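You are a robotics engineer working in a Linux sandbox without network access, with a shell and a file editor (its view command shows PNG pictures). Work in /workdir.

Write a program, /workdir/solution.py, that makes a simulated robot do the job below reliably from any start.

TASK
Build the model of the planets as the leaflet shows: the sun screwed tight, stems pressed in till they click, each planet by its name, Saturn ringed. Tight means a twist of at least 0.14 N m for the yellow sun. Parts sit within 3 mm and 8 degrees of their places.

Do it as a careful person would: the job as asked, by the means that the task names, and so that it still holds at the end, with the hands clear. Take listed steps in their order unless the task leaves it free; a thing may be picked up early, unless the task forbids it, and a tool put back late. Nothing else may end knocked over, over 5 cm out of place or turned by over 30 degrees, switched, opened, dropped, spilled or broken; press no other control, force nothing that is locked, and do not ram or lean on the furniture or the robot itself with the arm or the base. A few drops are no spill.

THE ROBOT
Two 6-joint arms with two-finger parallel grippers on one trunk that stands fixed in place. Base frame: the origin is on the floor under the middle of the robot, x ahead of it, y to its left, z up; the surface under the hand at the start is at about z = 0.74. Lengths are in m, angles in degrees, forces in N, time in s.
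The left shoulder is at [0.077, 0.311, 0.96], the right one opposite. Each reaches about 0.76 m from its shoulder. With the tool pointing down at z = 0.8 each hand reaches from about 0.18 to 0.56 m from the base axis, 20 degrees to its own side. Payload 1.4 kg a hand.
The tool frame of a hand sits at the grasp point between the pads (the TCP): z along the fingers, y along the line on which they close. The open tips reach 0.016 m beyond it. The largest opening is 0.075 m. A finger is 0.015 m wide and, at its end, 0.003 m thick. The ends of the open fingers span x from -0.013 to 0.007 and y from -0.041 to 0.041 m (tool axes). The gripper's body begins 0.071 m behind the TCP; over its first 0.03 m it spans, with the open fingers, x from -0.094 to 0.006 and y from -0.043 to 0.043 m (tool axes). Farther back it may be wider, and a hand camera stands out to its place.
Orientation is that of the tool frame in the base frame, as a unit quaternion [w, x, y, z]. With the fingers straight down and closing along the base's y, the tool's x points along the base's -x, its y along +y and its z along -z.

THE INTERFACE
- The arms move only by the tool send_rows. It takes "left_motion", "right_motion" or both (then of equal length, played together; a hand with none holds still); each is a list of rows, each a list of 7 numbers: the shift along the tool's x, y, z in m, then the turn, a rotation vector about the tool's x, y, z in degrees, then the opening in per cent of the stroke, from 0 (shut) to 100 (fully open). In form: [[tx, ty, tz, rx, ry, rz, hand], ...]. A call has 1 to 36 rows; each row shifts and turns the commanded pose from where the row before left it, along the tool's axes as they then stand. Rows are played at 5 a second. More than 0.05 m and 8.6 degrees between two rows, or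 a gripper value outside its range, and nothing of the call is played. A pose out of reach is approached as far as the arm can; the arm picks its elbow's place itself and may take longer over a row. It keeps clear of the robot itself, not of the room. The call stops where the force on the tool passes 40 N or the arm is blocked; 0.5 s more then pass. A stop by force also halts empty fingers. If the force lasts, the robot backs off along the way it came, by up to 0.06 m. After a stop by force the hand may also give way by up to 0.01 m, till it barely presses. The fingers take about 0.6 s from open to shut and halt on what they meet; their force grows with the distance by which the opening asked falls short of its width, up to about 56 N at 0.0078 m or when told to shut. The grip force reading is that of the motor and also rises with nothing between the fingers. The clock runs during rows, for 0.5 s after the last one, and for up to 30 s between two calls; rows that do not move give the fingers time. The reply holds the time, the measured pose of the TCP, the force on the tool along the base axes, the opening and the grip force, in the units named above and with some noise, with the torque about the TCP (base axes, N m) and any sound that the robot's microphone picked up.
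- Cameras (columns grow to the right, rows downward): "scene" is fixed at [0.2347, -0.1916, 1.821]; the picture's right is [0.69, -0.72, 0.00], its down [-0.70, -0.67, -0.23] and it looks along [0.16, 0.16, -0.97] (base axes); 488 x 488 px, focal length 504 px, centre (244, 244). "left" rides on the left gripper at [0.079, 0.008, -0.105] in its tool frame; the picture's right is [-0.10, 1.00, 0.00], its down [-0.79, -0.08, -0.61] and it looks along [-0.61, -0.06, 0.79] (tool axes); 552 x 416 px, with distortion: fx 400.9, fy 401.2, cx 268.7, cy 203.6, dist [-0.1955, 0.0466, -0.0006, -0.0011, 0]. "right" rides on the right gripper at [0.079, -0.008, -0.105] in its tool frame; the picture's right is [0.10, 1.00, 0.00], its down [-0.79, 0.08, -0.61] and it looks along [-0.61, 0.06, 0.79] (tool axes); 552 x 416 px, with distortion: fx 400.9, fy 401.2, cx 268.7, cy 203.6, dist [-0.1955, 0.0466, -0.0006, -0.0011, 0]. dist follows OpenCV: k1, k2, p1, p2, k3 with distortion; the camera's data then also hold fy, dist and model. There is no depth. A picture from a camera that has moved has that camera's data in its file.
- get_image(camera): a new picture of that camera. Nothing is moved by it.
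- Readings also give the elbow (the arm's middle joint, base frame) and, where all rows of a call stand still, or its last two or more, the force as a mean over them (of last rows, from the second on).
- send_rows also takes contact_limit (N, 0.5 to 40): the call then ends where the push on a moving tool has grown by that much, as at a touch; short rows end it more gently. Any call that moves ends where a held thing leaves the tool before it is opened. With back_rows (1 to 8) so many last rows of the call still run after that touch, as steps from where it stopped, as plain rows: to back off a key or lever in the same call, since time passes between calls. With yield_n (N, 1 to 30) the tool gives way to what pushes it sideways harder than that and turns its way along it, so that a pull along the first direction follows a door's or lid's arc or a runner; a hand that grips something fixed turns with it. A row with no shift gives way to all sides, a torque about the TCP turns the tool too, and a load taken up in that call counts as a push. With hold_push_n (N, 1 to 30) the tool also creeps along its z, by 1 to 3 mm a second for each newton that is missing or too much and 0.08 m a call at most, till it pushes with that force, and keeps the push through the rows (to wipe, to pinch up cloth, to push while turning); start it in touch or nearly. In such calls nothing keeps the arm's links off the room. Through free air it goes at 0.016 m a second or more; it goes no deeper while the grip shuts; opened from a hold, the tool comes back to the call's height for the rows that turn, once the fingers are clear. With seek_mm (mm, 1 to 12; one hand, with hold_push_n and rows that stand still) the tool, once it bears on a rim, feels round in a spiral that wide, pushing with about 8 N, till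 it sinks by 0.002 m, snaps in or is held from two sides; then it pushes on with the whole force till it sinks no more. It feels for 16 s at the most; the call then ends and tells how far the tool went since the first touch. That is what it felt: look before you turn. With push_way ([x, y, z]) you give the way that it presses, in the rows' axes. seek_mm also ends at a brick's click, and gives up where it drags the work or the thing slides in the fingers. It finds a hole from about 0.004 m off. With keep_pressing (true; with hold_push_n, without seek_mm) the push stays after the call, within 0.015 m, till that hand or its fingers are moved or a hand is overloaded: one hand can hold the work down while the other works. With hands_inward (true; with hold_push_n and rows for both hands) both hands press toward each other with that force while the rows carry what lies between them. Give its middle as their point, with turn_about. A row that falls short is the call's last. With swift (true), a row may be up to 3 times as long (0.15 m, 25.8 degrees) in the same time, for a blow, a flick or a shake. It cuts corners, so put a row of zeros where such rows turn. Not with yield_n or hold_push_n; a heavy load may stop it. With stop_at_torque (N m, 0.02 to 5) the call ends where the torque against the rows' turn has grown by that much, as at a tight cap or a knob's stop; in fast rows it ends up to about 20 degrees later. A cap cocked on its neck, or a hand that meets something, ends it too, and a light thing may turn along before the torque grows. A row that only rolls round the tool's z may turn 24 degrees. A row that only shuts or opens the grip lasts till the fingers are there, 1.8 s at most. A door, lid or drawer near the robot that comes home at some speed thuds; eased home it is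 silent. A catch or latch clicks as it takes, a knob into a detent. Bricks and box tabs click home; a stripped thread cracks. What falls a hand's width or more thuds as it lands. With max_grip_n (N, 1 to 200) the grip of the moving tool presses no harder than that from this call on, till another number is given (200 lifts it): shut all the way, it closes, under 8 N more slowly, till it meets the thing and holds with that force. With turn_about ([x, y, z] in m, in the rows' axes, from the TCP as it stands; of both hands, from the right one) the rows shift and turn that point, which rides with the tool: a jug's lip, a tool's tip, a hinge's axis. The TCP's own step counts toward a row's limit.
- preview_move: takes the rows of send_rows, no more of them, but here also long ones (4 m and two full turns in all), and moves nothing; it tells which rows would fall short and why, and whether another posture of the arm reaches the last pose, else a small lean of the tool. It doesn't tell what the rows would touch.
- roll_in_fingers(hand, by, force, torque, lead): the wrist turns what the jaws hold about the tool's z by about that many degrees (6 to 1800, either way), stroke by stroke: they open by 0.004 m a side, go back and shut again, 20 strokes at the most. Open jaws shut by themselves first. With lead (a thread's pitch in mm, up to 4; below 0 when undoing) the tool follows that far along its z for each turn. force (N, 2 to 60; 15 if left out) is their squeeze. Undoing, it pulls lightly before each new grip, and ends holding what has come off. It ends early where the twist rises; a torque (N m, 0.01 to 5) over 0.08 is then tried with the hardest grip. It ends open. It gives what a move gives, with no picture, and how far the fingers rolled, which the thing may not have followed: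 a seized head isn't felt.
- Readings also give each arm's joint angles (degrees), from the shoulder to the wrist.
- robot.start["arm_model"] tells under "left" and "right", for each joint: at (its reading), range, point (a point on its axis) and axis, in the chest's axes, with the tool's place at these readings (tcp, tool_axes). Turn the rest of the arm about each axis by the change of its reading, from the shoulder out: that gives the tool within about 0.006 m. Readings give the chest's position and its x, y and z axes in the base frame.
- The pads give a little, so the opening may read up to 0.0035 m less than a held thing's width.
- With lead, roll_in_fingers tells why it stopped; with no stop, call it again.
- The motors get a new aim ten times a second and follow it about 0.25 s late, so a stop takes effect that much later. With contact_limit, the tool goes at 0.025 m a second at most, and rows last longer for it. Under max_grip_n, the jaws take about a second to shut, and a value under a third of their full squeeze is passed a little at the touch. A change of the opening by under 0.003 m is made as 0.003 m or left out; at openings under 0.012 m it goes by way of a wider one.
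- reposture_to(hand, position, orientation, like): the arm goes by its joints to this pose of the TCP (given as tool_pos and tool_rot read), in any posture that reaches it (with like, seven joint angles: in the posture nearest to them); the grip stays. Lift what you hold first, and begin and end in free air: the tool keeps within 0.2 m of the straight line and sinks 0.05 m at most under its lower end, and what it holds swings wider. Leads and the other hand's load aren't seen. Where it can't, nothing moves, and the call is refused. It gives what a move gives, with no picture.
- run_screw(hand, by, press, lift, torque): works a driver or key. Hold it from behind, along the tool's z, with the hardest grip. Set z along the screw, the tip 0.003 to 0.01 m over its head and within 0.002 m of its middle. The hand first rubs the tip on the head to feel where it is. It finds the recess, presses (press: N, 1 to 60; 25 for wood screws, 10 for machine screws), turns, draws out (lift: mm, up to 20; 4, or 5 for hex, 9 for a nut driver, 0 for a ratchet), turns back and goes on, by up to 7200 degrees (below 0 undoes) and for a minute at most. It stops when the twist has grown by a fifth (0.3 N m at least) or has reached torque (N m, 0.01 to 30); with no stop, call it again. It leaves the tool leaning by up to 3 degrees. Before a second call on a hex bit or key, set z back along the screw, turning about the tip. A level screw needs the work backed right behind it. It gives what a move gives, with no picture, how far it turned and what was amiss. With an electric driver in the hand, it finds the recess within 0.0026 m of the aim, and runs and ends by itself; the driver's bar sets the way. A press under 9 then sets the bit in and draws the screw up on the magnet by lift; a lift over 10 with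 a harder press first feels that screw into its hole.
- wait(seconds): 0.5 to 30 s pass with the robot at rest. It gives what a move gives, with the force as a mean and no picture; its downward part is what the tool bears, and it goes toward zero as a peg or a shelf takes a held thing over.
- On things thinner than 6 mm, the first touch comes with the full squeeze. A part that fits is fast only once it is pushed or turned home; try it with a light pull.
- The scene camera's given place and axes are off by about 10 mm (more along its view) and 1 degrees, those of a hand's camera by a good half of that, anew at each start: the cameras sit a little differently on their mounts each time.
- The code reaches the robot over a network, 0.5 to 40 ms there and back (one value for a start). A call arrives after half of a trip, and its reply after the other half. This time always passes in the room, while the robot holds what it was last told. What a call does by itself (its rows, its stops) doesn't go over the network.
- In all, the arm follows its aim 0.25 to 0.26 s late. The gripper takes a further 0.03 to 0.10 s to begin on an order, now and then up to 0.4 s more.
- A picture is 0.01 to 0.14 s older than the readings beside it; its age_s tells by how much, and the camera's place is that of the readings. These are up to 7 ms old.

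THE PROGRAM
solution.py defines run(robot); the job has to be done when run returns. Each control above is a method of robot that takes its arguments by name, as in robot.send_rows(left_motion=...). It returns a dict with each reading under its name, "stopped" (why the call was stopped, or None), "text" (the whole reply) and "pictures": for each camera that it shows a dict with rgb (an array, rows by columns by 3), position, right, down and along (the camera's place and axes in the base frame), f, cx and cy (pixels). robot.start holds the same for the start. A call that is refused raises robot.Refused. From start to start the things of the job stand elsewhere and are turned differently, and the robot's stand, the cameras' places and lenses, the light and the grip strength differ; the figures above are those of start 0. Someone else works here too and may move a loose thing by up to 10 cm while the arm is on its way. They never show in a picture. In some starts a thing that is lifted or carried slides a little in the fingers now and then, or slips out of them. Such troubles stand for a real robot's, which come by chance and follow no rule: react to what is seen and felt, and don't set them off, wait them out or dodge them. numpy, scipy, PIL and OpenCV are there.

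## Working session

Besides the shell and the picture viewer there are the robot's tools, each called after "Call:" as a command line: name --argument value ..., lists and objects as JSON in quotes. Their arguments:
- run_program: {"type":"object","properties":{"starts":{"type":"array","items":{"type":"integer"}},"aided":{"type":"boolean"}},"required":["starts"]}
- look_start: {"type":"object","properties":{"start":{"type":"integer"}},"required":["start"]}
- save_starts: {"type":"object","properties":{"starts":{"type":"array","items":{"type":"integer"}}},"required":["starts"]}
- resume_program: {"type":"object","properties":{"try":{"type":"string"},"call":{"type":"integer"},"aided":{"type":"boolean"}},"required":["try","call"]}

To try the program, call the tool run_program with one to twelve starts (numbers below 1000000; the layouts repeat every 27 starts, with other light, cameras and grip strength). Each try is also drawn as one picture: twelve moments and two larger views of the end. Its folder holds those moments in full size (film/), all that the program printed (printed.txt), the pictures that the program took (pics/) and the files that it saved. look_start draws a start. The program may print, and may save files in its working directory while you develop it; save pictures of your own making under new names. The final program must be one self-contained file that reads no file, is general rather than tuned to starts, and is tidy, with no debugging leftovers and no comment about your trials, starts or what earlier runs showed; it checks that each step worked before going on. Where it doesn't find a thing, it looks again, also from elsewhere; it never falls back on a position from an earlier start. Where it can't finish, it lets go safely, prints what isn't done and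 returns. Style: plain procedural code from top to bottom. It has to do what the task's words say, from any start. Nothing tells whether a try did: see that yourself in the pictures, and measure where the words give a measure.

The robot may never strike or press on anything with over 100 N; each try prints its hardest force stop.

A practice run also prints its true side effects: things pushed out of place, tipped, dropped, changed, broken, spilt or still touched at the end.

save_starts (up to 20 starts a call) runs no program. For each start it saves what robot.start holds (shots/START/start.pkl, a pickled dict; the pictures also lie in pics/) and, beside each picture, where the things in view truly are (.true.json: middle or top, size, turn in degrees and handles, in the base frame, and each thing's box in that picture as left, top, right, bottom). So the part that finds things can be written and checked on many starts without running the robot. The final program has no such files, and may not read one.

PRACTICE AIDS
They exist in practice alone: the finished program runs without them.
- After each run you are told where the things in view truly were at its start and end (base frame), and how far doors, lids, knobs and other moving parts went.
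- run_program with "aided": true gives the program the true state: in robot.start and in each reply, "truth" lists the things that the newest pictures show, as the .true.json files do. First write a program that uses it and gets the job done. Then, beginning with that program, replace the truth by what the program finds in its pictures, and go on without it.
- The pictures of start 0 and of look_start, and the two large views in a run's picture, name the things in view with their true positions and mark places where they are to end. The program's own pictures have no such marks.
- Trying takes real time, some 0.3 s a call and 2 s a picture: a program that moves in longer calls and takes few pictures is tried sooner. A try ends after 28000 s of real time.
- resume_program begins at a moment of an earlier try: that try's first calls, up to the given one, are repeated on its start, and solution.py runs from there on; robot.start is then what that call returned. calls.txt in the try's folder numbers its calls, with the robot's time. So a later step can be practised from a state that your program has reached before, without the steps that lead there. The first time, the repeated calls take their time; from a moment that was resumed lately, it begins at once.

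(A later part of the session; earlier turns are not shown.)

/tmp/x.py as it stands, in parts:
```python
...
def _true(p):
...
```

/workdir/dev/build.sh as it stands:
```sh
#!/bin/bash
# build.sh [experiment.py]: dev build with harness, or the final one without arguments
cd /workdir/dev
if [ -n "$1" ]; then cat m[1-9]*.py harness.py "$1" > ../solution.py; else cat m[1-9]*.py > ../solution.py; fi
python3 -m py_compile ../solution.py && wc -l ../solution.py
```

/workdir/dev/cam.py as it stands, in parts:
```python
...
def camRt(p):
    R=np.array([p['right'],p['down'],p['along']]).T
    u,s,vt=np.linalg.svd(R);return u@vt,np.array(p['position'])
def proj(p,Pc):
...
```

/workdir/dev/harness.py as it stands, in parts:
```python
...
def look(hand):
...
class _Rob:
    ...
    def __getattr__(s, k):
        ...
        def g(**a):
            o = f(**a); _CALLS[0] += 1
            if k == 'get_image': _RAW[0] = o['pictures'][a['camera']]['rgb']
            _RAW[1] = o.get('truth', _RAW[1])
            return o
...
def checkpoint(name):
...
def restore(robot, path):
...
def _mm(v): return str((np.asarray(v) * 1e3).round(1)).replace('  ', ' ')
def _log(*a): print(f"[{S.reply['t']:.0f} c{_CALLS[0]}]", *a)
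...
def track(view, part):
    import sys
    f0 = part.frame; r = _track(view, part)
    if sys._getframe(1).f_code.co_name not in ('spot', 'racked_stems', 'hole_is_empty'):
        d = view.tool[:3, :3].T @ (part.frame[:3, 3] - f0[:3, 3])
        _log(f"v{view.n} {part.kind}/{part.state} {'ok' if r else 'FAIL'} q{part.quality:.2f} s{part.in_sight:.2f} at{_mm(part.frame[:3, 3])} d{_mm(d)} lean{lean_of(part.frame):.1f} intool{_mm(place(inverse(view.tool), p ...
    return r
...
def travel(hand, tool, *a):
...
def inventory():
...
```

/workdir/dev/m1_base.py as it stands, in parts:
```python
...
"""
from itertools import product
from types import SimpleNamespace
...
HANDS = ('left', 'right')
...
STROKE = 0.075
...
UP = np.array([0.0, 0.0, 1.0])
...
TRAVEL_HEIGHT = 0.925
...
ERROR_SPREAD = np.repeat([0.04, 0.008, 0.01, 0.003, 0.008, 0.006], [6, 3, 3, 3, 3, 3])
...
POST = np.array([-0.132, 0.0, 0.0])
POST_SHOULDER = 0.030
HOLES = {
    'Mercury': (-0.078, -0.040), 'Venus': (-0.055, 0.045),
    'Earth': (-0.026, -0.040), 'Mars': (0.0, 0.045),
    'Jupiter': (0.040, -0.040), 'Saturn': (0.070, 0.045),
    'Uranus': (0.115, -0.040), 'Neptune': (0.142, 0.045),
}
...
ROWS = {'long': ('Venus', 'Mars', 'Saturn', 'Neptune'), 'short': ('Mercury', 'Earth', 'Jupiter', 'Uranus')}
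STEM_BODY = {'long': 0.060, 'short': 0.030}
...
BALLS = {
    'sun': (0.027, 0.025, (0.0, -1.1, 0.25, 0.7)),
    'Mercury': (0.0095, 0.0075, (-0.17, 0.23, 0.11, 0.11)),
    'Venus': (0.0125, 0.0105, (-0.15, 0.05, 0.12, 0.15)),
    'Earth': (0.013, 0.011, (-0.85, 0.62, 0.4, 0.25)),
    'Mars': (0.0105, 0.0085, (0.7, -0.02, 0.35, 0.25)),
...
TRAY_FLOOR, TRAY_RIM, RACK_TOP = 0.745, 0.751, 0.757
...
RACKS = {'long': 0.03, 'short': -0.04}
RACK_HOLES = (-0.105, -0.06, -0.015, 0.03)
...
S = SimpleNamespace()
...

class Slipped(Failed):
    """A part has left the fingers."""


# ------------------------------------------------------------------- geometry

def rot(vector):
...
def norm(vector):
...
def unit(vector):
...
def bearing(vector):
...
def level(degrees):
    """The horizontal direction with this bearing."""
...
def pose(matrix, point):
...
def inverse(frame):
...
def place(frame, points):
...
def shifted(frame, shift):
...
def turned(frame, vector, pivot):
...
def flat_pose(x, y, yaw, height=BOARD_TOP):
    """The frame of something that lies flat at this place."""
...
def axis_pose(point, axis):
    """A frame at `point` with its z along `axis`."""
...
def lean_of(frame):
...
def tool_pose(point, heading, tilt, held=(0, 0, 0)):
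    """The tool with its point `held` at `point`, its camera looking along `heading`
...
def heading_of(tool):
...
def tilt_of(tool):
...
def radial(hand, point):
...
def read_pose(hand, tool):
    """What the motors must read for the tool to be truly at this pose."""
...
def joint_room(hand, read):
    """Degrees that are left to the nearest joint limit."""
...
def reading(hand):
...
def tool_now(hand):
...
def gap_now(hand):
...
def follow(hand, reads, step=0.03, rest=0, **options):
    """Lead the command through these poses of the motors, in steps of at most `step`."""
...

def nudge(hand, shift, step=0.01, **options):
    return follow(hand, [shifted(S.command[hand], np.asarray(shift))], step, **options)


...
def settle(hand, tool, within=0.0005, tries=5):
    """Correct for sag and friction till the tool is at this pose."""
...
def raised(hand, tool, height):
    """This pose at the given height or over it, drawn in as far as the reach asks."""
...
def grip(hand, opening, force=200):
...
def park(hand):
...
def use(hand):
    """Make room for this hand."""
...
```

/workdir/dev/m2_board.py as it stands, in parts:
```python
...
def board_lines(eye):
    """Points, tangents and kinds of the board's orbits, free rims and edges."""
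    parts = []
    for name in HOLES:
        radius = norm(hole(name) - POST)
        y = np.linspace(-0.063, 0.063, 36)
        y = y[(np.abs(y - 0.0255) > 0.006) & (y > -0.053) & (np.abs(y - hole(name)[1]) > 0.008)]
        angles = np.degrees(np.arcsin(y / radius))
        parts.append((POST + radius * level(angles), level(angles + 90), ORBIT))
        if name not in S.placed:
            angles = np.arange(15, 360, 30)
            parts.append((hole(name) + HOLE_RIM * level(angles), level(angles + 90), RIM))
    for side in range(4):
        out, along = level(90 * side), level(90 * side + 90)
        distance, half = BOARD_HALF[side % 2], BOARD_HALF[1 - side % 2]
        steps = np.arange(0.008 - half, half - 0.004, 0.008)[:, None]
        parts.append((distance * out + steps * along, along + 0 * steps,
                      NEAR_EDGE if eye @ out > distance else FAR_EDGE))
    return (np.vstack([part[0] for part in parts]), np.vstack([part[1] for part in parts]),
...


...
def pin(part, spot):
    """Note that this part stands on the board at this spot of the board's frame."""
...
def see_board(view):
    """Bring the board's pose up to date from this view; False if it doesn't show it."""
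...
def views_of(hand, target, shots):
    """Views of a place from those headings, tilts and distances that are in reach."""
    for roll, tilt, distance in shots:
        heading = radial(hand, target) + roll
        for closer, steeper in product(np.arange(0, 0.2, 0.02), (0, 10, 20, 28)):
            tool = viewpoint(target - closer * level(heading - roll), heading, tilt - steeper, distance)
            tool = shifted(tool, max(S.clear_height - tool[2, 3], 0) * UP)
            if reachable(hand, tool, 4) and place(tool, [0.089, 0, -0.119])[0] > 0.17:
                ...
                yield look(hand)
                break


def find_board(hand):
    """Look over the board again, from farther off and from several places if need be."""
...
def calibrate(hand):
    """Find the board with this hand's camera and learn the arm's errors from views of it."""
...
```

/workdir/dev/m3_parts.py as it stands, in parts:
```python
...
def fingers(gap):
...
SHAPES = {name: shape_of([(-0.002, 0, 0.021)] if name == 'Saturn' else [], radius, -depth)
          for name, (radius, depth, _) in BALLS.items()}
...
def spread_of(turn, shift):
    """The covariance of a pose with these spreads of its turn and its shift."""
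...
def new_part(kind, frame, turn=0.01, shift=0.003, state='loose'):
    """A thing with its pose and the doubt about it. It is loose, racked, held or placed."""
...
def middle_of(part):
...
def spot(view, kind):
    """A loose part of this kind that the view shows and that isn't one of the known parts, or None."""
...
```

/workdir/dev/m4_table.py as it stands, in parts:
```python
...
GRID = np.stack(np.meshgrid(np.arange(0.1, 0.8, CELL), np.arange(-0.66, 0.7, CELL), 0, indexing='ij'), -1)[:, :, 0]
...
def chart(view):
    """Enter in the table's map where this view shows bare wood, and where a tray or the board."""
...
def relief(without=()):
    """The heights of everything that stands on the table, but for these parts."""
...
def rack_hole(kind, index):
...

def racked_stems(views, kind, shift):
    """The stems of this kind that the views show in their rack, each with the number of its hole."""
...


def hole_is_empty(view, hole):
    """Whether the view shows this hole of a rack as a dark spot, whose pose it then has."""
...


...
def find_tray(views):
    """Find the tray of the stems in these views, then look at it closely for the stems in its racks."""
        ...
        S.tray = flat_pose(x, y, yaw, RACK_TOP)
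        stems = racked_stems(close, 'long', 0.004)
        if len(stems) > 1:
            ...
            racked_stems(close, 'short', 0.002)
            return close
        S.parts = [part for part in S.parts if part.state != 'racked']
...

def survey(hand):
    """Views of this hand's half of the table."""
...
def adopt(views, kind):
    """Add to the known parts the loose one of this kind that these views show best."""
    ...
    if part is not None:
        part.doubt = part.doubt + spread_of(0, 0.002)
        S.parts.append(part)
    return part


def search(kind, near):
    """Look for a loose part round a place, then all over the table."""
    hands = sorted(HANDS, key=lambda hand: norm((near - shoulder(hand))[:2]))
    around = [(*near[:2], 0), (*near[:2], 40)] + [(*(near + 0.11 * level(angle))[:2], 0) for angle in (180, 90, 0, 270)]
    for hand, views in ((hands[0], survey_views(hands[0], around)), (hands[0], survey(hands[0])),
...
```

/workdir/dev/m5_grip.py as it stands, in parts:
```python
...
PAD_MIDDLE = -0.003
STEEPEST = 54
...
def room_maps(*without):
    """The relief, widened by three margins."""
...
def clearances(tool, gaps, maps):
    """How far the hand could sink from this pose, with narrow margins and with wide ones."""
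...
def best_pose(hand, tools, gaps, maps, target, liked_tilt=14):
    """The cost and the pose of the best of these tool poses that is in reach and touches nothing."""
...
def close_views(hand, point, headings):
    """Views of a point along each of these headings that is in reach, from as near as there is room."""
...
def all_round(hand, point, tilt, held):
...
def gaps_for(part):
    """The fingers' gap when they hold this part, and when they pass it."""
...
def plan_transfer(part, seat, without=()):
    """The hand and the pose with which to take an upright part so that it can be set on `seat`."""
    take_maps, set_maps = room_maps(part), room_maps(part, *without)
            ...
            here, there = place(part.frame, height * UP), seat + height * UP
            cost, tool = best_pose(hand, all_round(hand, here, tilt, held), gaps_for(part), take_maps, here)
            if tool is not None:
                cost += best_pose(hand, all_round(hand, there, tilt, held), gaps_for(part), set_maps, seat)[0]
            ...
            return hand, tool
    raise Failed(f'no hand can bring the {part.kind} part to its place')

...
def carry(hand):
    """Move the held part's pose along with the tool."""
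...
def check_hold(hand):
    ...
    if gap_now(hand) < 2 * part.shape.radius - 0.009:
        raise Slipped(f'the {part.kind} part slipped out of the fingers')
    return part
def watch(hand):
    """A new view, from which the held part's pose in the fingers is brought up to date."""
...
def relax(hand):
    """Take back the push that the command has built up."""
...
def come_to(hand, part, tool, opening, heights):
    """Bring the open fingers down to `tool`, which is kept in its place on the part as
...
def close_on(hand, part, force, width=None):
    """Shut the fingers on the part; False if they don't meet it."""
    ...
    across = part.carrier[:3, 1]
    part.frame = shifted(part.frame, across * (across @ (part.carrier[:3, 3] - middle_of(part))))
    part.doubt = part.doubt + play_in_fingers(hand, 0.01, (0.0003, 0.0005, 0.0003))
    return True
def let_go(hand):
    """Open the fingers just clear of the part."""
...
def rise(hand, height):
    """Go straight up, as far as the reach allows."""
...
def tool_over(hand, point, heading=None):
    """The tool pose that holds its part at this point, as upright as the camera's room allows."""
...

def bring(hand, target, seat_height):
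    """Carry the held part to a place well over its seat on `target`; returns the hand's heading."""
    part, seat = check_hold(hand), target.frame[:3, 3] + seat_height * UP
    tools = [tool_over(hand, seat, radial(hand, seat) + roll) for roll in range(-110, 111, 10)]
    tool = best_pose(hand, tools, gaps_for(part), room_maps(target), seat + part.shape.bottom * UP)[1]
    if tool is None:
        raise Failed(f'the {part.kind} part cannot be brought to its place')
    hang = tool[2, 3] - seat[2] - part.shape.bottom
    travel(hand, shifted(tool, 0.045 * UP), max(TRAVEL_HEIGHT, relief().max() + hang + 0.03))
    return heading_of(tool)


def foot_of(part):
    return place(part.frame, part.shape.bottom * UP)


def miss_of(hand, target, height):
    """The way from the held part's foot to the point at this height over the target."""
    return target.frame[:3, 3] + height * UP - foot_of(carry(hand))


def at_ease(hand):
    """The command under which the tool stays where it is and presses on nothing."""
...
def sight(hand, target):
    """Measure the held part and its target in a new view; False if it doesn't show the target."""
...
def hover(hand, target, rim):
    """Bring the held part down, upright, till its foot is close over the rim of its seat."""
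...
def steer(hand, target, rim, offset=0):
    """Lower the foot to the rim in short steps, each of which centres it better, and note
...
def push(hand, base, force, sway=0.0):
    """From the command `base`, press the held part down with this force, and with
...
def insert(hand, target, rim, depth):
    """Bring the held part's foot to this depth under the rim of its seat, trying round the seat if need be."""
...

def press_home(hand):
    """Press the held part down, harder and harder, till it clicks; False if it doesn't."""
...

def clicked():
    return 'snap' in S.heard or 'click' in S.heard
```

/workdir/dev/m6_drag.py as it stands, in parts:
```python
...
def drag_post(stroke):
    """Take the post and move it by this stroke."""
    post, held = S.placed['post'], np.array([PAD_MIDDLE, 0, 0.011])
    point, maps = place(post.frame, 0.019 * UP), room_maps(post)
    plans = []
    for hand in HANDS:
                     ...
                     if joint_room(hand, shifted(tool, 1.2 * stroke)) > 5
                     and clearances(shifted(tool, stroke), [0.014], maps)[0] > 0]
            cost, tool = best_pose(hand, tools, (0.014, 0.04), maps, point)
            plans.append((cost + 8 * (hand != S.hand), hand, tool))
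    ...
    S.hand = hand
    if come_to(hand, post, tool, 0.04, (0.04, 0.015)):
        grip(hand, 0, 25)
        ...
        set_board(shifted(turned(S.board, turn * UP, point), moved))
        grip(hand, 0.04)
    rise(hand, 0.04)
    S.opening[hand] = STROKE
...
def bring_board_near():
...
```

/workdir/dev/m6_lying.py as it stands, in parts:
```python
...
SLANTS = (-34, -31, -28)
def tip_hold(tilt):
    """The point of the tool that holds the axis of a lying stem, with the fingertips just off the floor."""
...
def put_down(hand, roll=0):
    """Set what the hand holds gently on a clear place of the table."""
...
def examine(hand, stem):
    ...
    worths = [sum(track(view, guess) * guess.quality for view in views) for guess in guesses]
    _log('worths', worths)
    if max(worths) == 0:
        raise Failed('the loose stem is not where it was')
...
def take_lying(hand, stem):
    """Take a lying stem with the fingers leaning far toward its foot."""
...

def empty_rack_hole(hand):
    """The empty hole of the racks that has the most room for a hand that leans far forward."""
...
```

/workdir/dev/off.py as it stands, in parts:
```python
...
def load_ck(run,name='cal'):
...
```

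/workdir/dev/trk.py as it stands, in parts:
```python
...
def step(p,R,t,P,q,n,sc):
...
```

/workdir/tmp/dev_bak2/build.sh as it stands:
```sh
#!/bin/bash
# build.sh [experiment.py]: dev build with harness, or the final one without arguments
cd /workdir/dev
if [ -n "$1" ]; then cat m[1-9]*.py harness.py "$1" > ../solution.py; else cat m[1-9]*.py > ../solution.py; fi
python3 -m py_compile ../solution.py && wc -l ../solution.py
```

```bash
cd /workdir/dev
python3 - <<'EOF'
import re
s=open('m1_base.py').read()
s=s.replace('''class Slipped(Failed):
    """A part has left the fingers."""


''','')
s=s.replace('''def nudge(hand, shift, step=0.01, **options):''','''def follow_on(hand, reads, rest=0):
    """Follow these poses from the first on, with the lead that the command has over it."""
    turn, shift = S.command[hand][:3, :3] @ reads[0][:3, :3].T, (S.command[hand] - reads[0])[:3, 3]
    return follow(hand, [pose(turn @ read[:3, :3], read[:3, 3] + shift) for read in reads[1:]], rest=rest)


def nudge(hand, shift, step=0.01, **options):''')
s=s.replace("POST_SHOULDER = 0.030\n","POST_SHOULDER = 0.030\nSUN_LOOSE, SUN_TIGHT = 0.0624, 0.0556\n")
open('m1_base.py','w').write(s)

s=open('m2_board.py').read()
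s=s.replace("if name not in S.placed:","if name + ' stem' not in S.placed:")
s=s.replace('''    """Views of a place from those headings, tilts and distances that are in reach."""
''','''    """Views of a place from those headings, tilts and distances that are in reach."""
    lowest = max([0.865] + [part.frame[2, 3] + part.shape.top + 0.04 for part in S.parts])
''').replace("max(S.clear_height - tool[2, 3], 0)","max(lowest - tool[2, 3], 0)")
open('m2_board.py','w').write(s)

s=open('m4_table.py').read()
a=s.index('def racked_stems('); b=s.index('def hole_is_empty(')
s=s[:a]+'''def racked_stem(views, kind, seat, shift, leans):
    """The stem that these views show on this seat, with one of these leans, and how well they show it."""
    options = []
    for lean in leans:
        stems = [new_part(kind, axis_pose(seat, unit(UP + lean)), 0.01 + norm(lean) / 3, (shift, shift, 0.0015), 'racked')
                 for _ in views]
        worths = [track(view, stem) * stem.quality * stem.in_sight for view, stem in zip(views, stems)]
        options.append((stems[np.argmax(worths)], sum(worths) * (max(worths) > 0.5)))
    return max(options, key=lambda option: option[1])


def read_rack(views, kind, shift):
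    """Note the stems that the views show in this kind's rack. Returns the places of its holes, as far as seen."""
    places = {}
    for index in range(len(RACK_HOLES)):
        seat = rack_hole(kind, index)
        holes = [new_part('rack hole', seat, 0.01, (shift, shift, 0.0015)) for _ in views]
        holes = [hole for view, hole in zip(views, holes) if hole_is_empty(view, hole)]
        stem, worth = racked_stem(views, kind, seat[:3, 3], shift, [0 * UP])
        if not holes and not worth:
            stem, worth = racked_stem(views, kind, seat[:3, 3], 0.002, 0.3 * level(np.arange(0, 360, 45)))
        if worth > len(holes):
            S.parts.append(stem)
            places[index] = stem.frame[:3, 3]
        elif holes:
            places[index] = holes[0].frame[:3, 3]
    return places


'''+s[b:]
a=s.index("        stems = racked_stems(close, 'long', 0.004)"); b=s.index("            return close")
s=s[:a]+'''        places = read_rack(close, 'long', 0.004)
        if len(places) > 2:
            found = np.array(list(places.values()))
            yaw = bearing(found[-1] - found[0])
            seats = np.array([[RACK_HOLES[index], RACKS['long'], 0] for index in places])
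            S.tray = flat_pose(*(found - seats @ rot(np.radians(yaw) * UP).T).mean(0)[:2], yaw, RACK_TOP)
            read_rack(close, 'short', 0.002)
'''+s[b:]
s=s.replace('''        part.doubt = part.doubt + spread_of(0, 0.002)
        S.parts.append(part)
    return part
''','''        part.doubt = part.doubt + spread_of(0, 0.002)
        S.parts.append(part)
    return part


def forget(part):
    S.parts = [other for other in S.parts if other is not part]
    S.last_seen[part.kind] = middle_of(part)
''')
open('m4_table.py','w').write(s)

s=open('m5_grip.py').read()
s=s.replace("raise Slipped(","raise Failed(")
s=s.replace('''            cost, tool = best_pose(hand, all_round(hand, here, tilt, held), gaps_for(part), take_maps, here)
''','''            tools = [tool for tool in all_round(hand, here, tilt, held)
                     if abs(part.frame[:3, 2] @ level(heading_of(tool))) < 0.12]
            cost, tool = best_pose(hand, tools, gaps_for(part), take_maps, here)
''').replace('''"""The hand and the pose with which to take an upright part so that it can be set on `seat`."""''','''"""The hand and the pose with which to take a standing part so that it can be set on `seat`.
    If the part leans, the fingers are to straighten it."""''')
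s=s.replace('''    part.frame = shifted(part.frame, across * (across @ (part.carrier[:3, 3] - middle_of(part))))
''','''    if part.kind in STEM_BODY and width in (None, 0.012):
        part.frame = turned(part.frame, (across @ part.frame[:3, 2]) * np.cross(across, part.frame[:3, 2]), middle_of(part))
    part.frame = shifted(part.frame, across * (across @ (part.carrier[:3, 3] - middle_of(part))))
''')
a=s.index('def bring('); b=s.index('def foot_of(')
s=s[:a]+'''def bring(hand, target, seat_height):
    """Carry the held part high over its seat on `target`, see that this is still there, and come nearer."""
    for _ in range(3):
        part, seat = check_hold(hand), target.frame[:3, 3] + seat_height * UP
        tools = [tool_over(hand, seat, radial(hand, seat) + roll) for roll in range(-110, 111, 10)]
        tool = best_pose(hand, tools, gaps_for(part), room_maps(target), seat + part.shape.bottom * UP)[1]
        if tool is None:
            break
        height = max(TRAVEL_HEIGHT, relief().max() + tool[2, 3] - seat[2] - part.shape.bottom + 0.03)
        if target.state == 'placed':
            travel(hand, raised(hand, tool, height), height)
            if not see_board(watch(hand)):
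                raise Failed('the board is not where it was')
            pin(target, target.spot)
        if norm(target.frame[:3, 3] + seat_height * UP - seat) < 0.008:
            return travel(hand, shifted(tool, 0.045 * UP), height)
    raise Failed(f'the {S.held[hand].kind} part cannot be brought to its place')


'''+s[b:]
a=s.index('def press_home('); b=s.index('def clicked(')
s=s[:a]+'''def ease_off(hand):
    follow(hand, [at_ease(hand)], 0.006, rest=1)


def seat_part(hand, target, rim, depth, pushes):
    """Press the held part on into its seat, with one of these pushes after the other, till it is this deep."""
    for force, sway in pushes:
        push(hand, at_ease(hand), force, sway)
        sight(hand, target)
        if miss_of(hand, target, rim)[2] > depth:
            break
    deep = miss_of(hand, target, rim)[2] > depth - 0.001
    ease_off(hand)
    if not deep:
        raise Failed(f'the {S.held[hand].kind} part did not go all the way into its place')


def press_home(hand):
    """Press the held part down, harder and harder, till it clicks; False if it doesn't."""
    for force in (4, 5):
        push(hand, at_ease(hand), force)
    base, foot = at_ease(hand), foot_of(carry(hand))
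    for force in range(8, 33, 3):
        if clicked() or not push(hand, base, force) or norm((foot_of(carry(hand)) - foot)[:2]) > 0.006:
            break
    follow(hand, [base], 0.006, rest=1)
    return clicked()


'''+s[b:]
open('m5_grip.py','w').write(s)

s=open('m6_drag.py').read()
s=s.replace('''    """Take the post and move it by this stroke."""
    post, held = S.placed['post'], np.array([PAD_MIDDLE, 0, 0.011])
    point, maps = place(post.frame, 0.019 * UP), room_maps(post)
''','''    """Take the post, or the sun that is screwed to it, and move it by this stroke."""
    post = S.placed['post']
    handle, height, ahead, gaps = ((S.placed['sun'], 0, 0.004, (0.054, 0.072)) if 'sun' in S.placed
                                   else (post, 0.019, 0.011, (0.014, 0.04)))
    point, held, maps = place(handle.frame, height * UP), [PAD_MIDDLE, 0, ahead], room_maps(post, handle)
''').replace("clearances(shifted(tool, stroke), [0.014], maps)","clearances(shifted(tool, stroke), gaps[:1], maps)").replace("best_pose(hand, tools, (0.014, 0.04), maps, point)","best_pose(hand, tools, gaps, maps, point)")
s=s.replace("come_to(hand, post, tool, 0.04, (0.04, 0.015))","come_to(hand, handle, tool, gaps[1], (0.04, 0.015))").replace("        grip(hand, 0.04)\n","        grip(hand, gaps[1])\n")
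open('m6_drag.py','w').write(s)

s=open('m6_lying.py').read()
s=s.replace("    _log('worths', worths)\n","")
a=s.index('def empty_rack_hole(')
s=s[:a]+'''def empty_rack_hole(hand, kind, tilt):
    """The empty hole of this kind's rack that has the most room for a hand that leans so."""
    maps, plans = room_maps(), []
    for index in range(len(RACK_HOLES)):
        point = rack_hole(kind, index)[:3, 3]
        if all(part.state == 'held' or norm((middle_of(part) - point)[:2]) > 0.015 for part in S.parts):
            tools = all_round(hand, point + (STEM_BODY[kind] - 0.009) * UP, tilt, tip_hold(SLANTS[0]))
            plans.append((best_pose(hand, tools, (0.012, 0.026), maps, point)[0] + 3 * index, index))
    cost, index = min(plans, default=(np.inf, None))
    if cost == np.inf:
        raise Failed('there is no free hole in the racks')
    return new_part('rack hole', rack_hole(kind, index), 0.01, 0.003)


def put_in_rack(hand, hole):
    bring(hand, hole, 0)
    insert(hand, hole, 0, 0.003)
    seat_part(hand, hole, 0, 0.009, [(5, 0), (5, 2), (5, 3), (7, 3)])
    stem = let_go(hand)
    rise(hand, 0.035)
    stem.frame, stem.doubt, stem.state = axis_pose(hole.frame[:3, 3], UP), spread_of(0.03, 0.002), 'racked'


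def stand_up(stem):
    """Stand a lying stem in its rack, from where it can be taken like the others."""
    hand = 'left'
    use(hand)
    hole = empty_rack_hole(hand, stem.kind, STEEPEST)
    views = close_views(hand, hole.frame[:3, 3], radial(hand, hole.frame[:3, 3]) + np.array([-45, 45, 0]))
    if not sum(hole_is_empty(view, hole) for view in views):
        raise Failed('the rack is not where it was')
    take_lying(hand, stem)
    put_in_rack(hand, hole)


'''
open('m6_lying.py','w').write(s)
EOF
cat > m7_build.py <<'EOF'
# ------------------------------------------------------------------- building

def next_part(kind):
    """A part of this kind that is yet to be built in."""
    parts = [part for state in ('racked', 'loose') for part in S.parts if (part.kind, part.state) == (kind, state)]
    return parts[0] if parts else search(kind, S.last_seen.get(kind, S.tray[:3, 3]))


def fetch(kind, target, seat_height):
    """Take a part of this kind and carry it to a place over its seat on `target`; returns the hand."""
    part = next_part(kind)
    if kind in STEM_BODY and part.state == 'loose':
        stand_up(part)
        part = next_part(kind)
    hand, tool = plan_transfer(part, target.frame[:3, 3] + seat_height * UP, [target])
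    use(hand)
    if not come_to(hand, part, tool, gaps_for(part)[1], (0.05, 0.02)):
        raise Failed(f'the {kind} part is not where it was')
    if not close_on(hand, part, 20 if kind == 'ring' else 200):
        raise Failed(f'the {kind} part was missed')
    rise(hand, 0.04)
    watch(hand)
    bring(hand, target, seat_height)
    return hand


def shows(view, part):
    """Whether this view shows the part in its place on the board."""
    if not see_board(view):
        return False
    probe = new_part(part.kind, part.frame, 0.03, 0.0015, 'placed')
    return track(view, probe) and norm((probe.frame - part.frame)[:3, 3]) < 0.003 and lean_of(probe.frame) < 7


def confirm(hand, name, views=()):
    """Check in these views, or else in close ones, that this part is in its place; forget it if it isn't."""
    part = S.placed[name]
    headings = radial(hand, middle_of(part)) + np.array([0, 50, -50, 95, -95])
    if not any(shows(view, part) for view in chain(views, close_views(hand, middle_of(part), headings))):
        forget(S.placed.pop(name))
        raise Failed(f'{name} is not in its place')


def leave(hand, name, spot):
    """Let go of the held part at this spot of the board, lift the hand and check that the part stays."""
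    S.placed[name] = pin(let_go(hand), spot)
    rise(hand, 0.035)
    confirm(hand, name, [look(hand)])


def set_stem(name, kind):
    target = pin(new_part('hole', np.eye(4)), hole(name))
    hand = fetch(kind, target, 0)
    insert(hand, target, 0, 0.003)
    if not press_home(hand):
        raise Failed(f'the stem for {name} did not click')
    leave(hand, name + ' stem', hole(name))


def set_planet(name):
    stem = S.placed[name + ' stem']
    seat = STEM_BODY[stem.kind] - SHAPES[name].bottom
    hand = fetch(name, stem, seat)
    insert(hand, stem, stem.shape.top, 0.003)
    seat_part(hand, stem, stem.shape.top, 0.0065, [(8, 0), (8, 2), (12, 0), (16, 0)])
    leave(hand, name, stem.spot + seat * UP)


def set_ring():
    saturn = S.placed['Saturn']
    hand = fetch('ring', saturn, 0.002)
    hover(hand, saturn, 0.008)
    steer(hand, saturn, 0.006)
    seat_part(hand, saturn, 0, -0.0015, [(2.5, 0), (3, 1.5), (4, 2)])
    leave(hand, 'ring', saturn.spot + 0.002 * UP)


def set_sun():
    post = S.placed['post']
    hand = fetch('sun', post, SUN_LOOSE)
    insert(hand, post, post.shape.top, 0.0021)
    seat_part(hand, post, post.shape.top, 0.0028, [(5, 0), (5, 2)])
    leave(hand, 'loose sun', POST + SUN_LOOSE * UP)


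# ----------------------------------------------------------- screwing the sun

def round_sun(hand, sun, roll):
    """The pose of the upright hand round the sun."""
    centre = sun.frame[:3, 3]
    return tool_pose(centre, radial(hand, centre) + roll, 0, (PAD_MIDDLE, 0, 0.004))


def roll_round(hand, sun, first, last, rest=0):
    """Roll the hand about the sun's axis; returns the torque against a clockwise turn."""
    rolls = np.linspace(first, last, 2 + int(abs(last - first) / 6.5))
    if not follow_on(hand, [read_pose(hand, round_sun(hand, sun, roll)) for roll in rolls], rest):
        raise Failed('the hand was stopped at the sun')
    return S.reply[hand + '_ft_torque'][2]


def measure_sun(hand, sun):
    """Bring the sun's height on its post up to date from a new view."""
    view = look(hand)
    probe = new_part('sun', sun.frame, 0.01, 0.003, 'placed')
    before = sun.frame[:3, 3]
    if see_board(view) and track(view, probe):
        height = place(inverse(S.board), probe.frame[:3, 3])[2]
        pin(sun, POST + np.clip(height, SUN_TIGHT, SUN_LOOSE) * UP)
    if norm(sun.frame[:3, 3] - before) > 0.008:
        raise Failed('the sun is not where it was')


def take_sun(hand, sun, first, last, force):
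    """Roll the open hand back from `first` to `last` and shut it on the sun, pressing a little."""
    roll_round(hand, sun, first, last, 1)
    measure_sun(hand, sun)
    settle(hand, round_sun(hand, sun, last), 0.001, 3)
    grip(hand, 0, force)
    if abs(gap_now(hand) - 2 * sun.shape.radius) > 0.005:
        raise Failed('the sun was missed')
    nudge(hand, -0.002 * UP)


def release_sun(hand):
    relax(hand)
    grip(hand, 0.072)


def turn_sun(hand, sun, first, last, step, limit):
    """Turn the held sun step by step till the torque passes the limit. Returns the last roll and the torques."""
    roll, torques = first, []
    while abs(last - roll) > 0.5 and max(torques, default=0) < limit:
        start, roll = roll, roll + np.clip(last - roll, -step, step)
        torques.append(roll_round(hand, sun, start, roll, 2 * (step < 5)))
    release_sun(hand)
    return roll, torques


def screw_sun():
    """Run the sun down in a grip that slips at its seat, then tighten it to twice the torque asked."""
    sun = S.placed['loose sun']
    hand = max(HANDS, key=lambda hand: min(joint_room(hand, round_sun(hand, sun, roll)) for roll in (-60, 0, 60)))
    use(hand)
    if not come_to(hand, sun, round_sun(hand, sun, 0), 0.072, (0.05, 0.02)):
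        raise Failed('the sun is not where it was')
    pin(sun, sun.spot)
    roll, running = 0, [0.07] * 3
    for _ in range(22):
        take_sun(hand, sun, roll, 105, 8)
        free = np.median(running)
        roll, torques = turn_sun(hand, sun, 105, -105, 30, free + 0.12)
        running += torques
        if torques[-1] < free + 0.12:
            continue
        take_sun(hand, sun, roll, roll := max(roll, -40), 25)
        if sun.spot[2] > SUN_TIGHT + 0.003:
            roll = turn_sun(hand, sun, roll, 105, 210, np.inf)[0]
            continue
        roll, torques = turn_sun(hand, sun, roll, roll - 45, 1.2, free + 0.28)
        if torques[-1] >= free + 0.28:
            rise(hand, 0.05)
            S.placed['sun'] = pin(sun, POST + SUN_TIGHT * UP)
            return
    raise Failed('the sun did not come tight')


EOF
cat > m8_begin.py <<'EOF'
# -------------------------------------------------------------------- the job

def begin(robot):
    S.robot, S.reply, S.heard = robot, robot.start, ''
    S.command = {hand: reading(hand) for hand in HANDS}
    S.opening = {hand: STROKE for hand in HANDS}
    S.held = {hand: None for hand in HANDS}
    S.errors = {hand: np.zeros(len(ERROR_SPREAD)) for hand in HANDS}
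    S.mount, S.cast = {}, {}
    for hand in HANDS:
        picture = robot.start['pictures'][hand]
        u, _, v = np.linalg.svd(np.array([picture['right'], picture['down'], picture['along']]).T)
        S.mount[hand] = inverse(reading(hand)) @ pose(u @ v, picture['position'])
    S.views, S.sightings, S.fingertips, S.epoch = [], [], {}, 0
    S.board, S.tray = flat_pose(0.46, 0.07, 0), None
    S.placed = {'post': pin(new_part('post', np.eye(4)), POST)}
    S.parts, S.last_seen, S.setbacks, S.hand = [], {}, 0, 'left'


def still_needed(kind):
    """How many parts of this kind are neither built in nor known."""
    return (4 if kind in STEM_BODY else 1) - sum(part.kind == kind for part in S.parts)


def take_stock():
    """Find the board and the parts that are not built in, and map the table. The first time,
    the hands are calibrated on the way."""
    for part in [part for part in S.parts if part.state != 'placed']:
        forget(part)
    S.bare, S.low, S.tray = np.zeros(GRID.shape[:2], bool), np.zeros(GRID.shape[:2], bool), None
    views = {}
    for hand in ('right', 'left'):
        S.opening[hand] = STROKE
        if hand in S.fingertips:
            use(hand)
            S.views.append(find_board(hand))
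        else:
            calibrate(hand)
        views[hand] = list(survey(hand))
        S.views += views[hand]
        if hand == 'right':
            park(hand)
    S.parts = [pin(S.placed['post'], POST)] + [part for part in S.parts if part.kind != 'post']
    close = find_tray(views['left'])
    for kind in ['sun', 'ring', *ROWS, *HOLES]:
        for _ in range(still_needed(kind)):
            if kind in HOLES:
                adopt(views['right'], kind)
            elif kind in ROWS or not adopt(close, kind):
                adopt(close + views['left'], kind)
    for view in S.views + close:
        chart(view)
    S.views.clear()


def set_aside(hand):
    """Put what the hand holds where it can be taken again: a stem in its rack, else on the table."""
    part = S.held[hand]
    if part.kind in STEM_BODY and lean_of(part.frame) < 20:
        try:
            return put_in_rack(hand, empty_rack_hole(hand, part.kind, tilt_of(tool_now(hand))))
        except Failed:
            rise(hand, 0.04)
    put_down(hand)


def free_hands():
    """Lift the hands clear, and empty them."""
    for hand in HANDS:
        relax(hand)
        if S.held[hand] is not None and gap_now(hand) < 0.003:
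            let_go(hand)
        if S.held[hand] is None:
            grip(hand, max(S.opening[hand], gap_now(hand) + 0.012))
        rise(hand, 0.04 * (tool_now(hand)[2, 3] < 0.88))
        if S.held[hand] is not None:
            set_aside(hand)


def persist(step, *arguments):
    """Do a step; after a setback, look at everything anew and try again."""
    for attempt in range(5):
        try:
            if attempt:
                free_hands()
                if step is not take_stock:
                    take_stock()
                if step not in (take_stock, bring_board_near, screw_sun):
                    bring_board_near()
            return step(*arguments)
        except (Failed, S.robot.Refused) as setback:
            S.setbacks += 1
            print('Setback:', setback)
    raise Failed('a step failed five times')


def steps():
    """The leaflet's steps in their order: what each one places, and how."""
    yield 'loose sun', set_sun
    yield 'sun', screw_sun
    for kind, names in ROWS.items():
        for name in names:
            yield name + ' stem', set_stem, name, kind
    for name in ROWS['long']:
        yield name, set_planet, name
    yield 'ring', set_ring
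    for name in ROWS['short']:
        yield name, set_planet, name


def inspect():
    """Look the model over once more; parts that are not in their places are forgotten."""
    hand = 'right'
    use(hand)
    S.opening[hand] = STROKE
    views = list(views_of(hand, S.board[:3, 3], [(0, 15, 0.3), (45, 15, 0.28), (-45, 15, 0.28)]))
    for name in ('ring', *HOLES):
        if name in S.placed:
            confirm(hand, name, views)


def run(robot):
    begin(robot)
    try:
        persist(take_stock)
        persist(bring_board_near)
        for _ in range(3):
            for name, *step in steps():
                if name not in S.placed:
                    persist(*step)
            persist(inspect)
            if all(name in S.placed for name, *_ in steps()):
                break
    except Failed as trouble:
        print('Giving up:', trouble)
    try:
        free_hands()
        for hand in HANDS:
            park(hand)
    except (Failed, robot.Refused) as trouble:
        print('The hands could not be cleared:', trouble)
    missing = [name for name, *_ in steps() if name not in S.placed]
    print('Not done: ' + ', '.join(missing) if missing else 'The model is built.')
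EOF
sed -i 's/^from itertools import product/from itertools import chain, product/' m1_base.py
cat > xfull.py <<'EOF'
_persist=persist
def persist(step,*a):
    t0=S.reply['t']; r=_persist(step,*a); n=step.__name__+''.join('_'+x for x in a[:1])
    _log('DONE',n,round(S.reply['t']-t0),'s, wall',round(_tm.time()-_T0)); checkpoint(n); return r
_T0=_tm.time()
_take_stock=take_stock
def take_stock():
    _take_stock(); inventory()
_turn_sun=turn_sun
def turn_sun(hand,sun,*a):
    r=_turn_sun(hand,sun,*a); _log('turn',a[:3],round(r[0]),np.round(r[1],2),'h',round(sun.spot[2]*1e3,1),'yaw',round(bearing(S.board[:3,0]),1)); return r
_seat_part=seat_part
def seat_part(h,t,r,d,p):
    S.tgt=t,r
    try: _seat_part(h,t,r,d,p)
    finally: _log('SEAT',S.held[h].kind,_mm(-miss_of(h,t,r)),_true(carry(h)))
_shows=shows
def shows(v,p):
    r=_shows(v,p); _log('shows',p.kind,v.n,r); return r
_Failed=Failed
class Failed(_Failed):
    def __init__(s,m):
        import traceback
        super().__init__(m); _log('FAILED',m,'<'.join(f.name for f in traceback.extract_stack()[-2:-7:-1]))
_run=run
def run(robot): _run(_Rob(robot))
def go_on(robot,path,fix=None):
    global begin,persist
    def begin(r):
        restore(r,path); S.fingertips={h:None for h in HANDS}
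        if fix: fix()
    p=persist
    def persist(step,*a):
        if step.__name__ not in ('take_stock','bring_board_near'): return p(step,*a)
    _run(_Rob(robot))
def oldkeys():
    S.setbacks=0; S.last_seen={}
    for n in HOLES:
        if n in S.placed and S.placed[n].kind in STEM_BODY: S.placed[n+' stem']=S.placed.pop(n)
    for p in S.parts:
        if p.state=='placed' and p.kind in BALLS: S.placed[p.kind]=p
    S.placed['loose sun']=S.placed['sun']
EOF
sed -i "s/if sys._getframe(1).f_code.co_name not in ('spot', 'racked_stems', 'hole_is_empty'):/if sys._getframe(1).f_code.co_name not in ('spot', 'racked_stem', 'hole_is_empty', '<listcomp>'):/" harness.py
cat > x16.py <<'EOF'
def run(robot):
    restore(_Rob(robot),'/workdir/runs/024_start3/ck_Neptune.pkl'); oldkeys()
    _log(list(S.placed),[(p.kind,p.state) for p in S.parts])
    set_ring(); checkpoint('ring')
    set_planet('Earth')
EOF
cat xlib.py xlog.py xfull.py x16.py > /tmp/x.py; ./build.sh /tmp/x.py; python3 - <<'EOF'
exec(open('/workdir/dev/off.py').read())
load_ck('024_start3','Neptune'); print(list(S.placed),[(p.kind,p.state) for p in S.parts])
EOF
```

```text
2337 ../solution.py
['post', 'Venus', 'Mars', 'Saturn', 'Neptune', 'Mercury', 'Earth', 'Jupiter'] [('sun', 'placed'), ('ring', 'loose'), ('short', 'loose'), ('Mercury', 'loose'), ('Venus', 'placed'), ('Earth', 'loose'), ('Mars', 'placed'), ('Saturn', 'placed'), ('Uranus', 'loose'), ('Neptune', 'placed'), ('post', 'placed'), ('long', 'placed'), ('long', 'placed'), ('long', 'placed'), ('long', 'placed'), ('short', 'placed'), ('short', 'placed'), ('short', 'placed')]
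```

Call:
resume_program --try "024_start3" --call 1306 --aided true

```text
start 3: the program crashed; ended at 1479 s after 14 calls; force stops 0; side effects: sm ring is still touched; picture: runs/034_start3/film.png
truly, at the start (base frame, m): planet board middle [0.515, 0.083, 0.77], turned -84.0 degrees; grey planet middle [0.513, -0.276, 0.754], turned -89.0 degrees; cream planet middle [0.447, -0.197, 0.757], turned -89.0 degrees; blue planet middle [0.581, -0.274, 0.757], turned -89.0 degrees; red planet middle [0.512, -0.196, 0.755], turned -89.0 degrees; orange planet middle [0.652, -0.193, 0.766], turned -89.0 degrees; planet ring middle [0.632, 0.41, 0.755], turned -90.0 degrees; beige planet middle [0.653, -0.273, 0.762], turned -89.0 degrees; teal planet middle [0.448, -0.277, 0.76], turned -89.0 degrees; purple planet middle [0.58, -0.194, 0.759], turned -89.0 degrees; short silver stem middle [0.391, 0.317, 0.749], turned 156.0 degrees; long gold stem middle [0.435, 0.4, 0.786], turned -90.0 degrees; short silver stem middle [0.48, 0.33, 0.771], turned -90.0 degrees; long gold stem middle [0.48, 0.4, 0.786], turned -90.0 degrees; short silver stem middle [0.525, 0.33, 0.771], turned -90.0 degrees; long gold stem middle [0.525, 0.4, 0.786], turned -90.0 degrees
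truly, at the end (base frame, m): planet board middle [0.399, 0.041, 0.77], turned -47.0 degrees; grey planet middle [0.513, -0.276, 0.754], turned -89.0 degrees; cream planet middle [0.394, 0.112, 0.833], turned -63.0 degrees; blue planet middle [0.581, -0.274, 0.757], turned -89.0 degrees; red planet middle [0.432, 0.071, 0.831], turned -66.0 degrees; orange planet middle [0.651, -0.193, 0.766], turned -89.0 degrees; planet ring middle [0.653, 0.418, 0.755], turned -76.0 degrees; beige planet middle [0.479, 0.02, 0.838], turned -53.0 degrees; teal planet middle [0.448, -0.277, 0.76], turned -89.0 degrees; short silver stem middle [0.39, 0.317, 0.749], turned 174.0 degrees; long gold stem middle [0.394, 0.112, 0.79], turned -132.0 degrees; short silver stem middle [0.316, 0.071, 0.775], turned -140.0 degrees; long gold stem middle [0.432, 0.072, 0.79], turned -135.0 degrees; short silver stem middle [0.352, 0.033, 0.775], turned -136.0 degrees; long gold stem middle [0.479, 0.02, 0.79], turned -135.0 degrees; short silver stem middle [0.397, -0.016, 0.775], turned -138.0 degrees
[1456 c1306] ['post', 'Mercury stem', 'Venus stem', 'Earth stem', 'Mars stem', 'Jupiter stem', 'Saturn stem', 'Neptune stem', 'sun', 'Venus', 'Mars', 'Saturn', 'Neptune', 'loose sun'] [('sun', 'placed'), ('ring', 'loose'), ('short', 'loose'), ('Mercury', 'loose'), ('Venus', 'placed'), ('Earth', 'loose'), ('Mars', 'placed'), ('Saturn', 'placed'), ('Uranus', 'loose'), ('Neptune', 'placed'), ('post', 'placed'), ('long', 'placed'), ('long', 'placed'), ('long', 'placed'), ('long', 'placed'), ('short', 'placed'), ('short', 'placed'), ('short', 'placed')]
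[1466 c1309] travel l [638.1 393.1 815.5] head40 tilt30 room20
[1466 c1310] v287 ring/loose ok q0.87 s1.00 at[642.8 398.7 762.2] d[-1.7 1.3 -6.5] lean1.0 intool[20.4 1.8 49.5]
[1467 c1312] v288 ring/loose ok q0.88 s1.00 at[643.3 398.1 761.7] d[ 0.2 -0.8 0.4] lean0.9 intool[ 8.9 -0.6 30.4]
[1478 c1319] l {'max_grip_n': 20} stop: None F [4.4, 0.7, 0.5] gap 0.0 tool [639.7 391.6 779. ] tilt30.8 cmd-read [-1.3 -1.  2.5] []
[1479 c1320] FAILED the ring part was missed fetch<set_ring<run<<module><_run_code
Traceback (most recent call last):
  File "solution.py", line 2336, in run
    set_ring(); checkpoint('ring')
    ~~~~~~~~^^
  File "solution.py", line 1937, in set_ring
    hand = fetch('ring', saturn, 0.002)
  File "solution.py", line 1886, in fetch
    raise Failed(f'the {kind} part was missed')
<run_path>.Failed: the ring part was missed
```

```bash
cd /workdir; python3 dev/vm.py tmp/a.png 2 1.4 034_start3 287 288; ls runs/034_start3/film | tail -3
```

```text
09_1428s.png
10_1479s.png
11_1479s.png
```

View /workdir/tmp/a.png

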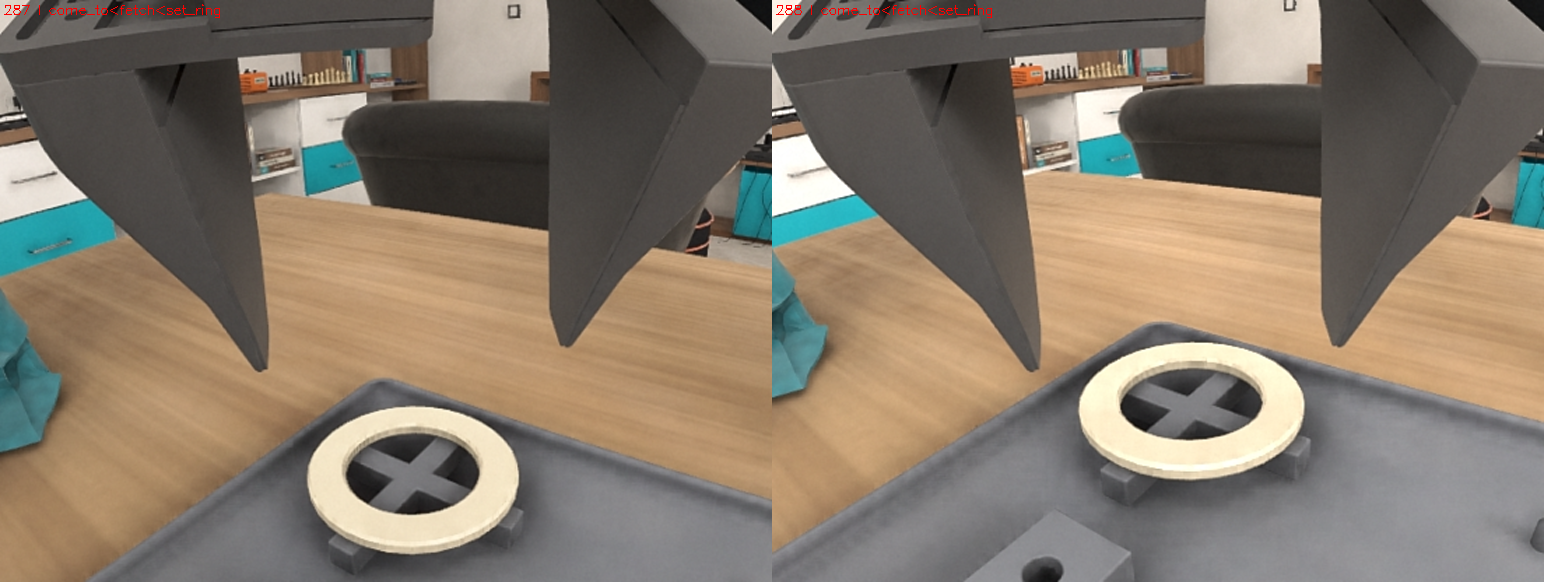

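View /workdir/runs/034_start3/film.png

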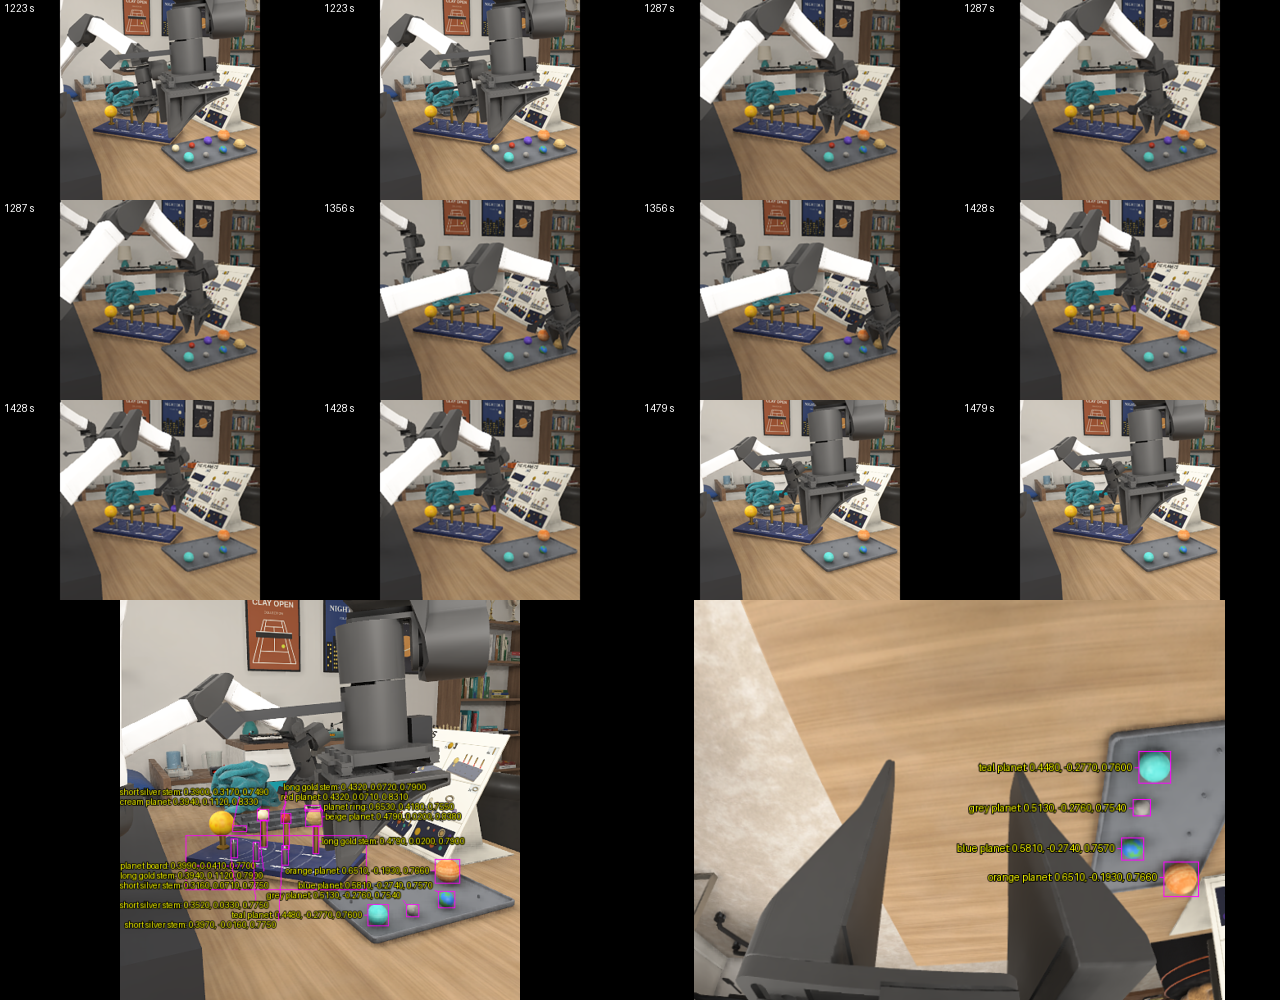

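```bash
cd /workdir/runs/034_start3; ls; tail -15 calls.txt | cut -c1-400
```

```text
calls.txt
film
film.png
pics
printed.txt
solution.py
v287.pkl
v288.pkl
1306 1455.4 s get_image
1307 1461.3 s send_rows
1308 1465.3 s send_rows
1309 1466.0 s send_rows
1310 1466.0 s get_image
1311 1467.2 s send_rows
1312 1467.2 s get_image
1313 1468.5 s send_rows
1314 1469.3 s send_rows
1315 1470.0 s send_rows
1316 1470.8 s send_rows
1317 1471.6 s send_rows
1318 1472.5 s send_rows
1319 1477.8 s send_rows
1320 1478.8 s send_rows
```

```bash
cd /workdir/dev; cat > x16.py <<'EOF'
_close_on=close_on
def close_on(hand,part,*a):
    v=look(hand); track(v,part); _log('before',_mm(tool_now(hand)[:3,3]),_mm(S.command[hand][:3,3]-reading(hand)[:3,3]),S.reply[hand+'_ft_force'],_true(part))
    for o in (0.064,0.060,0.056):
        grip(hand,o,200); look(hand); _log('at',o,_true(part))
    r=_close_on(hand,part,*a); look(hand); return r
_follow=follow
def follow(hand,*a,**o):
    r=_follow(hand,*a,**o); _log('  f',_mm(tool_now(hand)[:3,3]),_mm(S.command[hand][:3,3]-reading(hand)[:3,3]),S.reply[hand+'_ft_force']); return r
def run(robot):
    restore(_Rob(robot),'/workdir/runs/024_start3/ck_Neptune.pkl'); oldkeys()
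    set_ring(); checkpoint('ring')
EOF
cat xlib.py xlog.py xfull.py x16.py > /tmp/x.py; ./build.sh /tmp/x.py
```

```text
2344 ../solution.py
```

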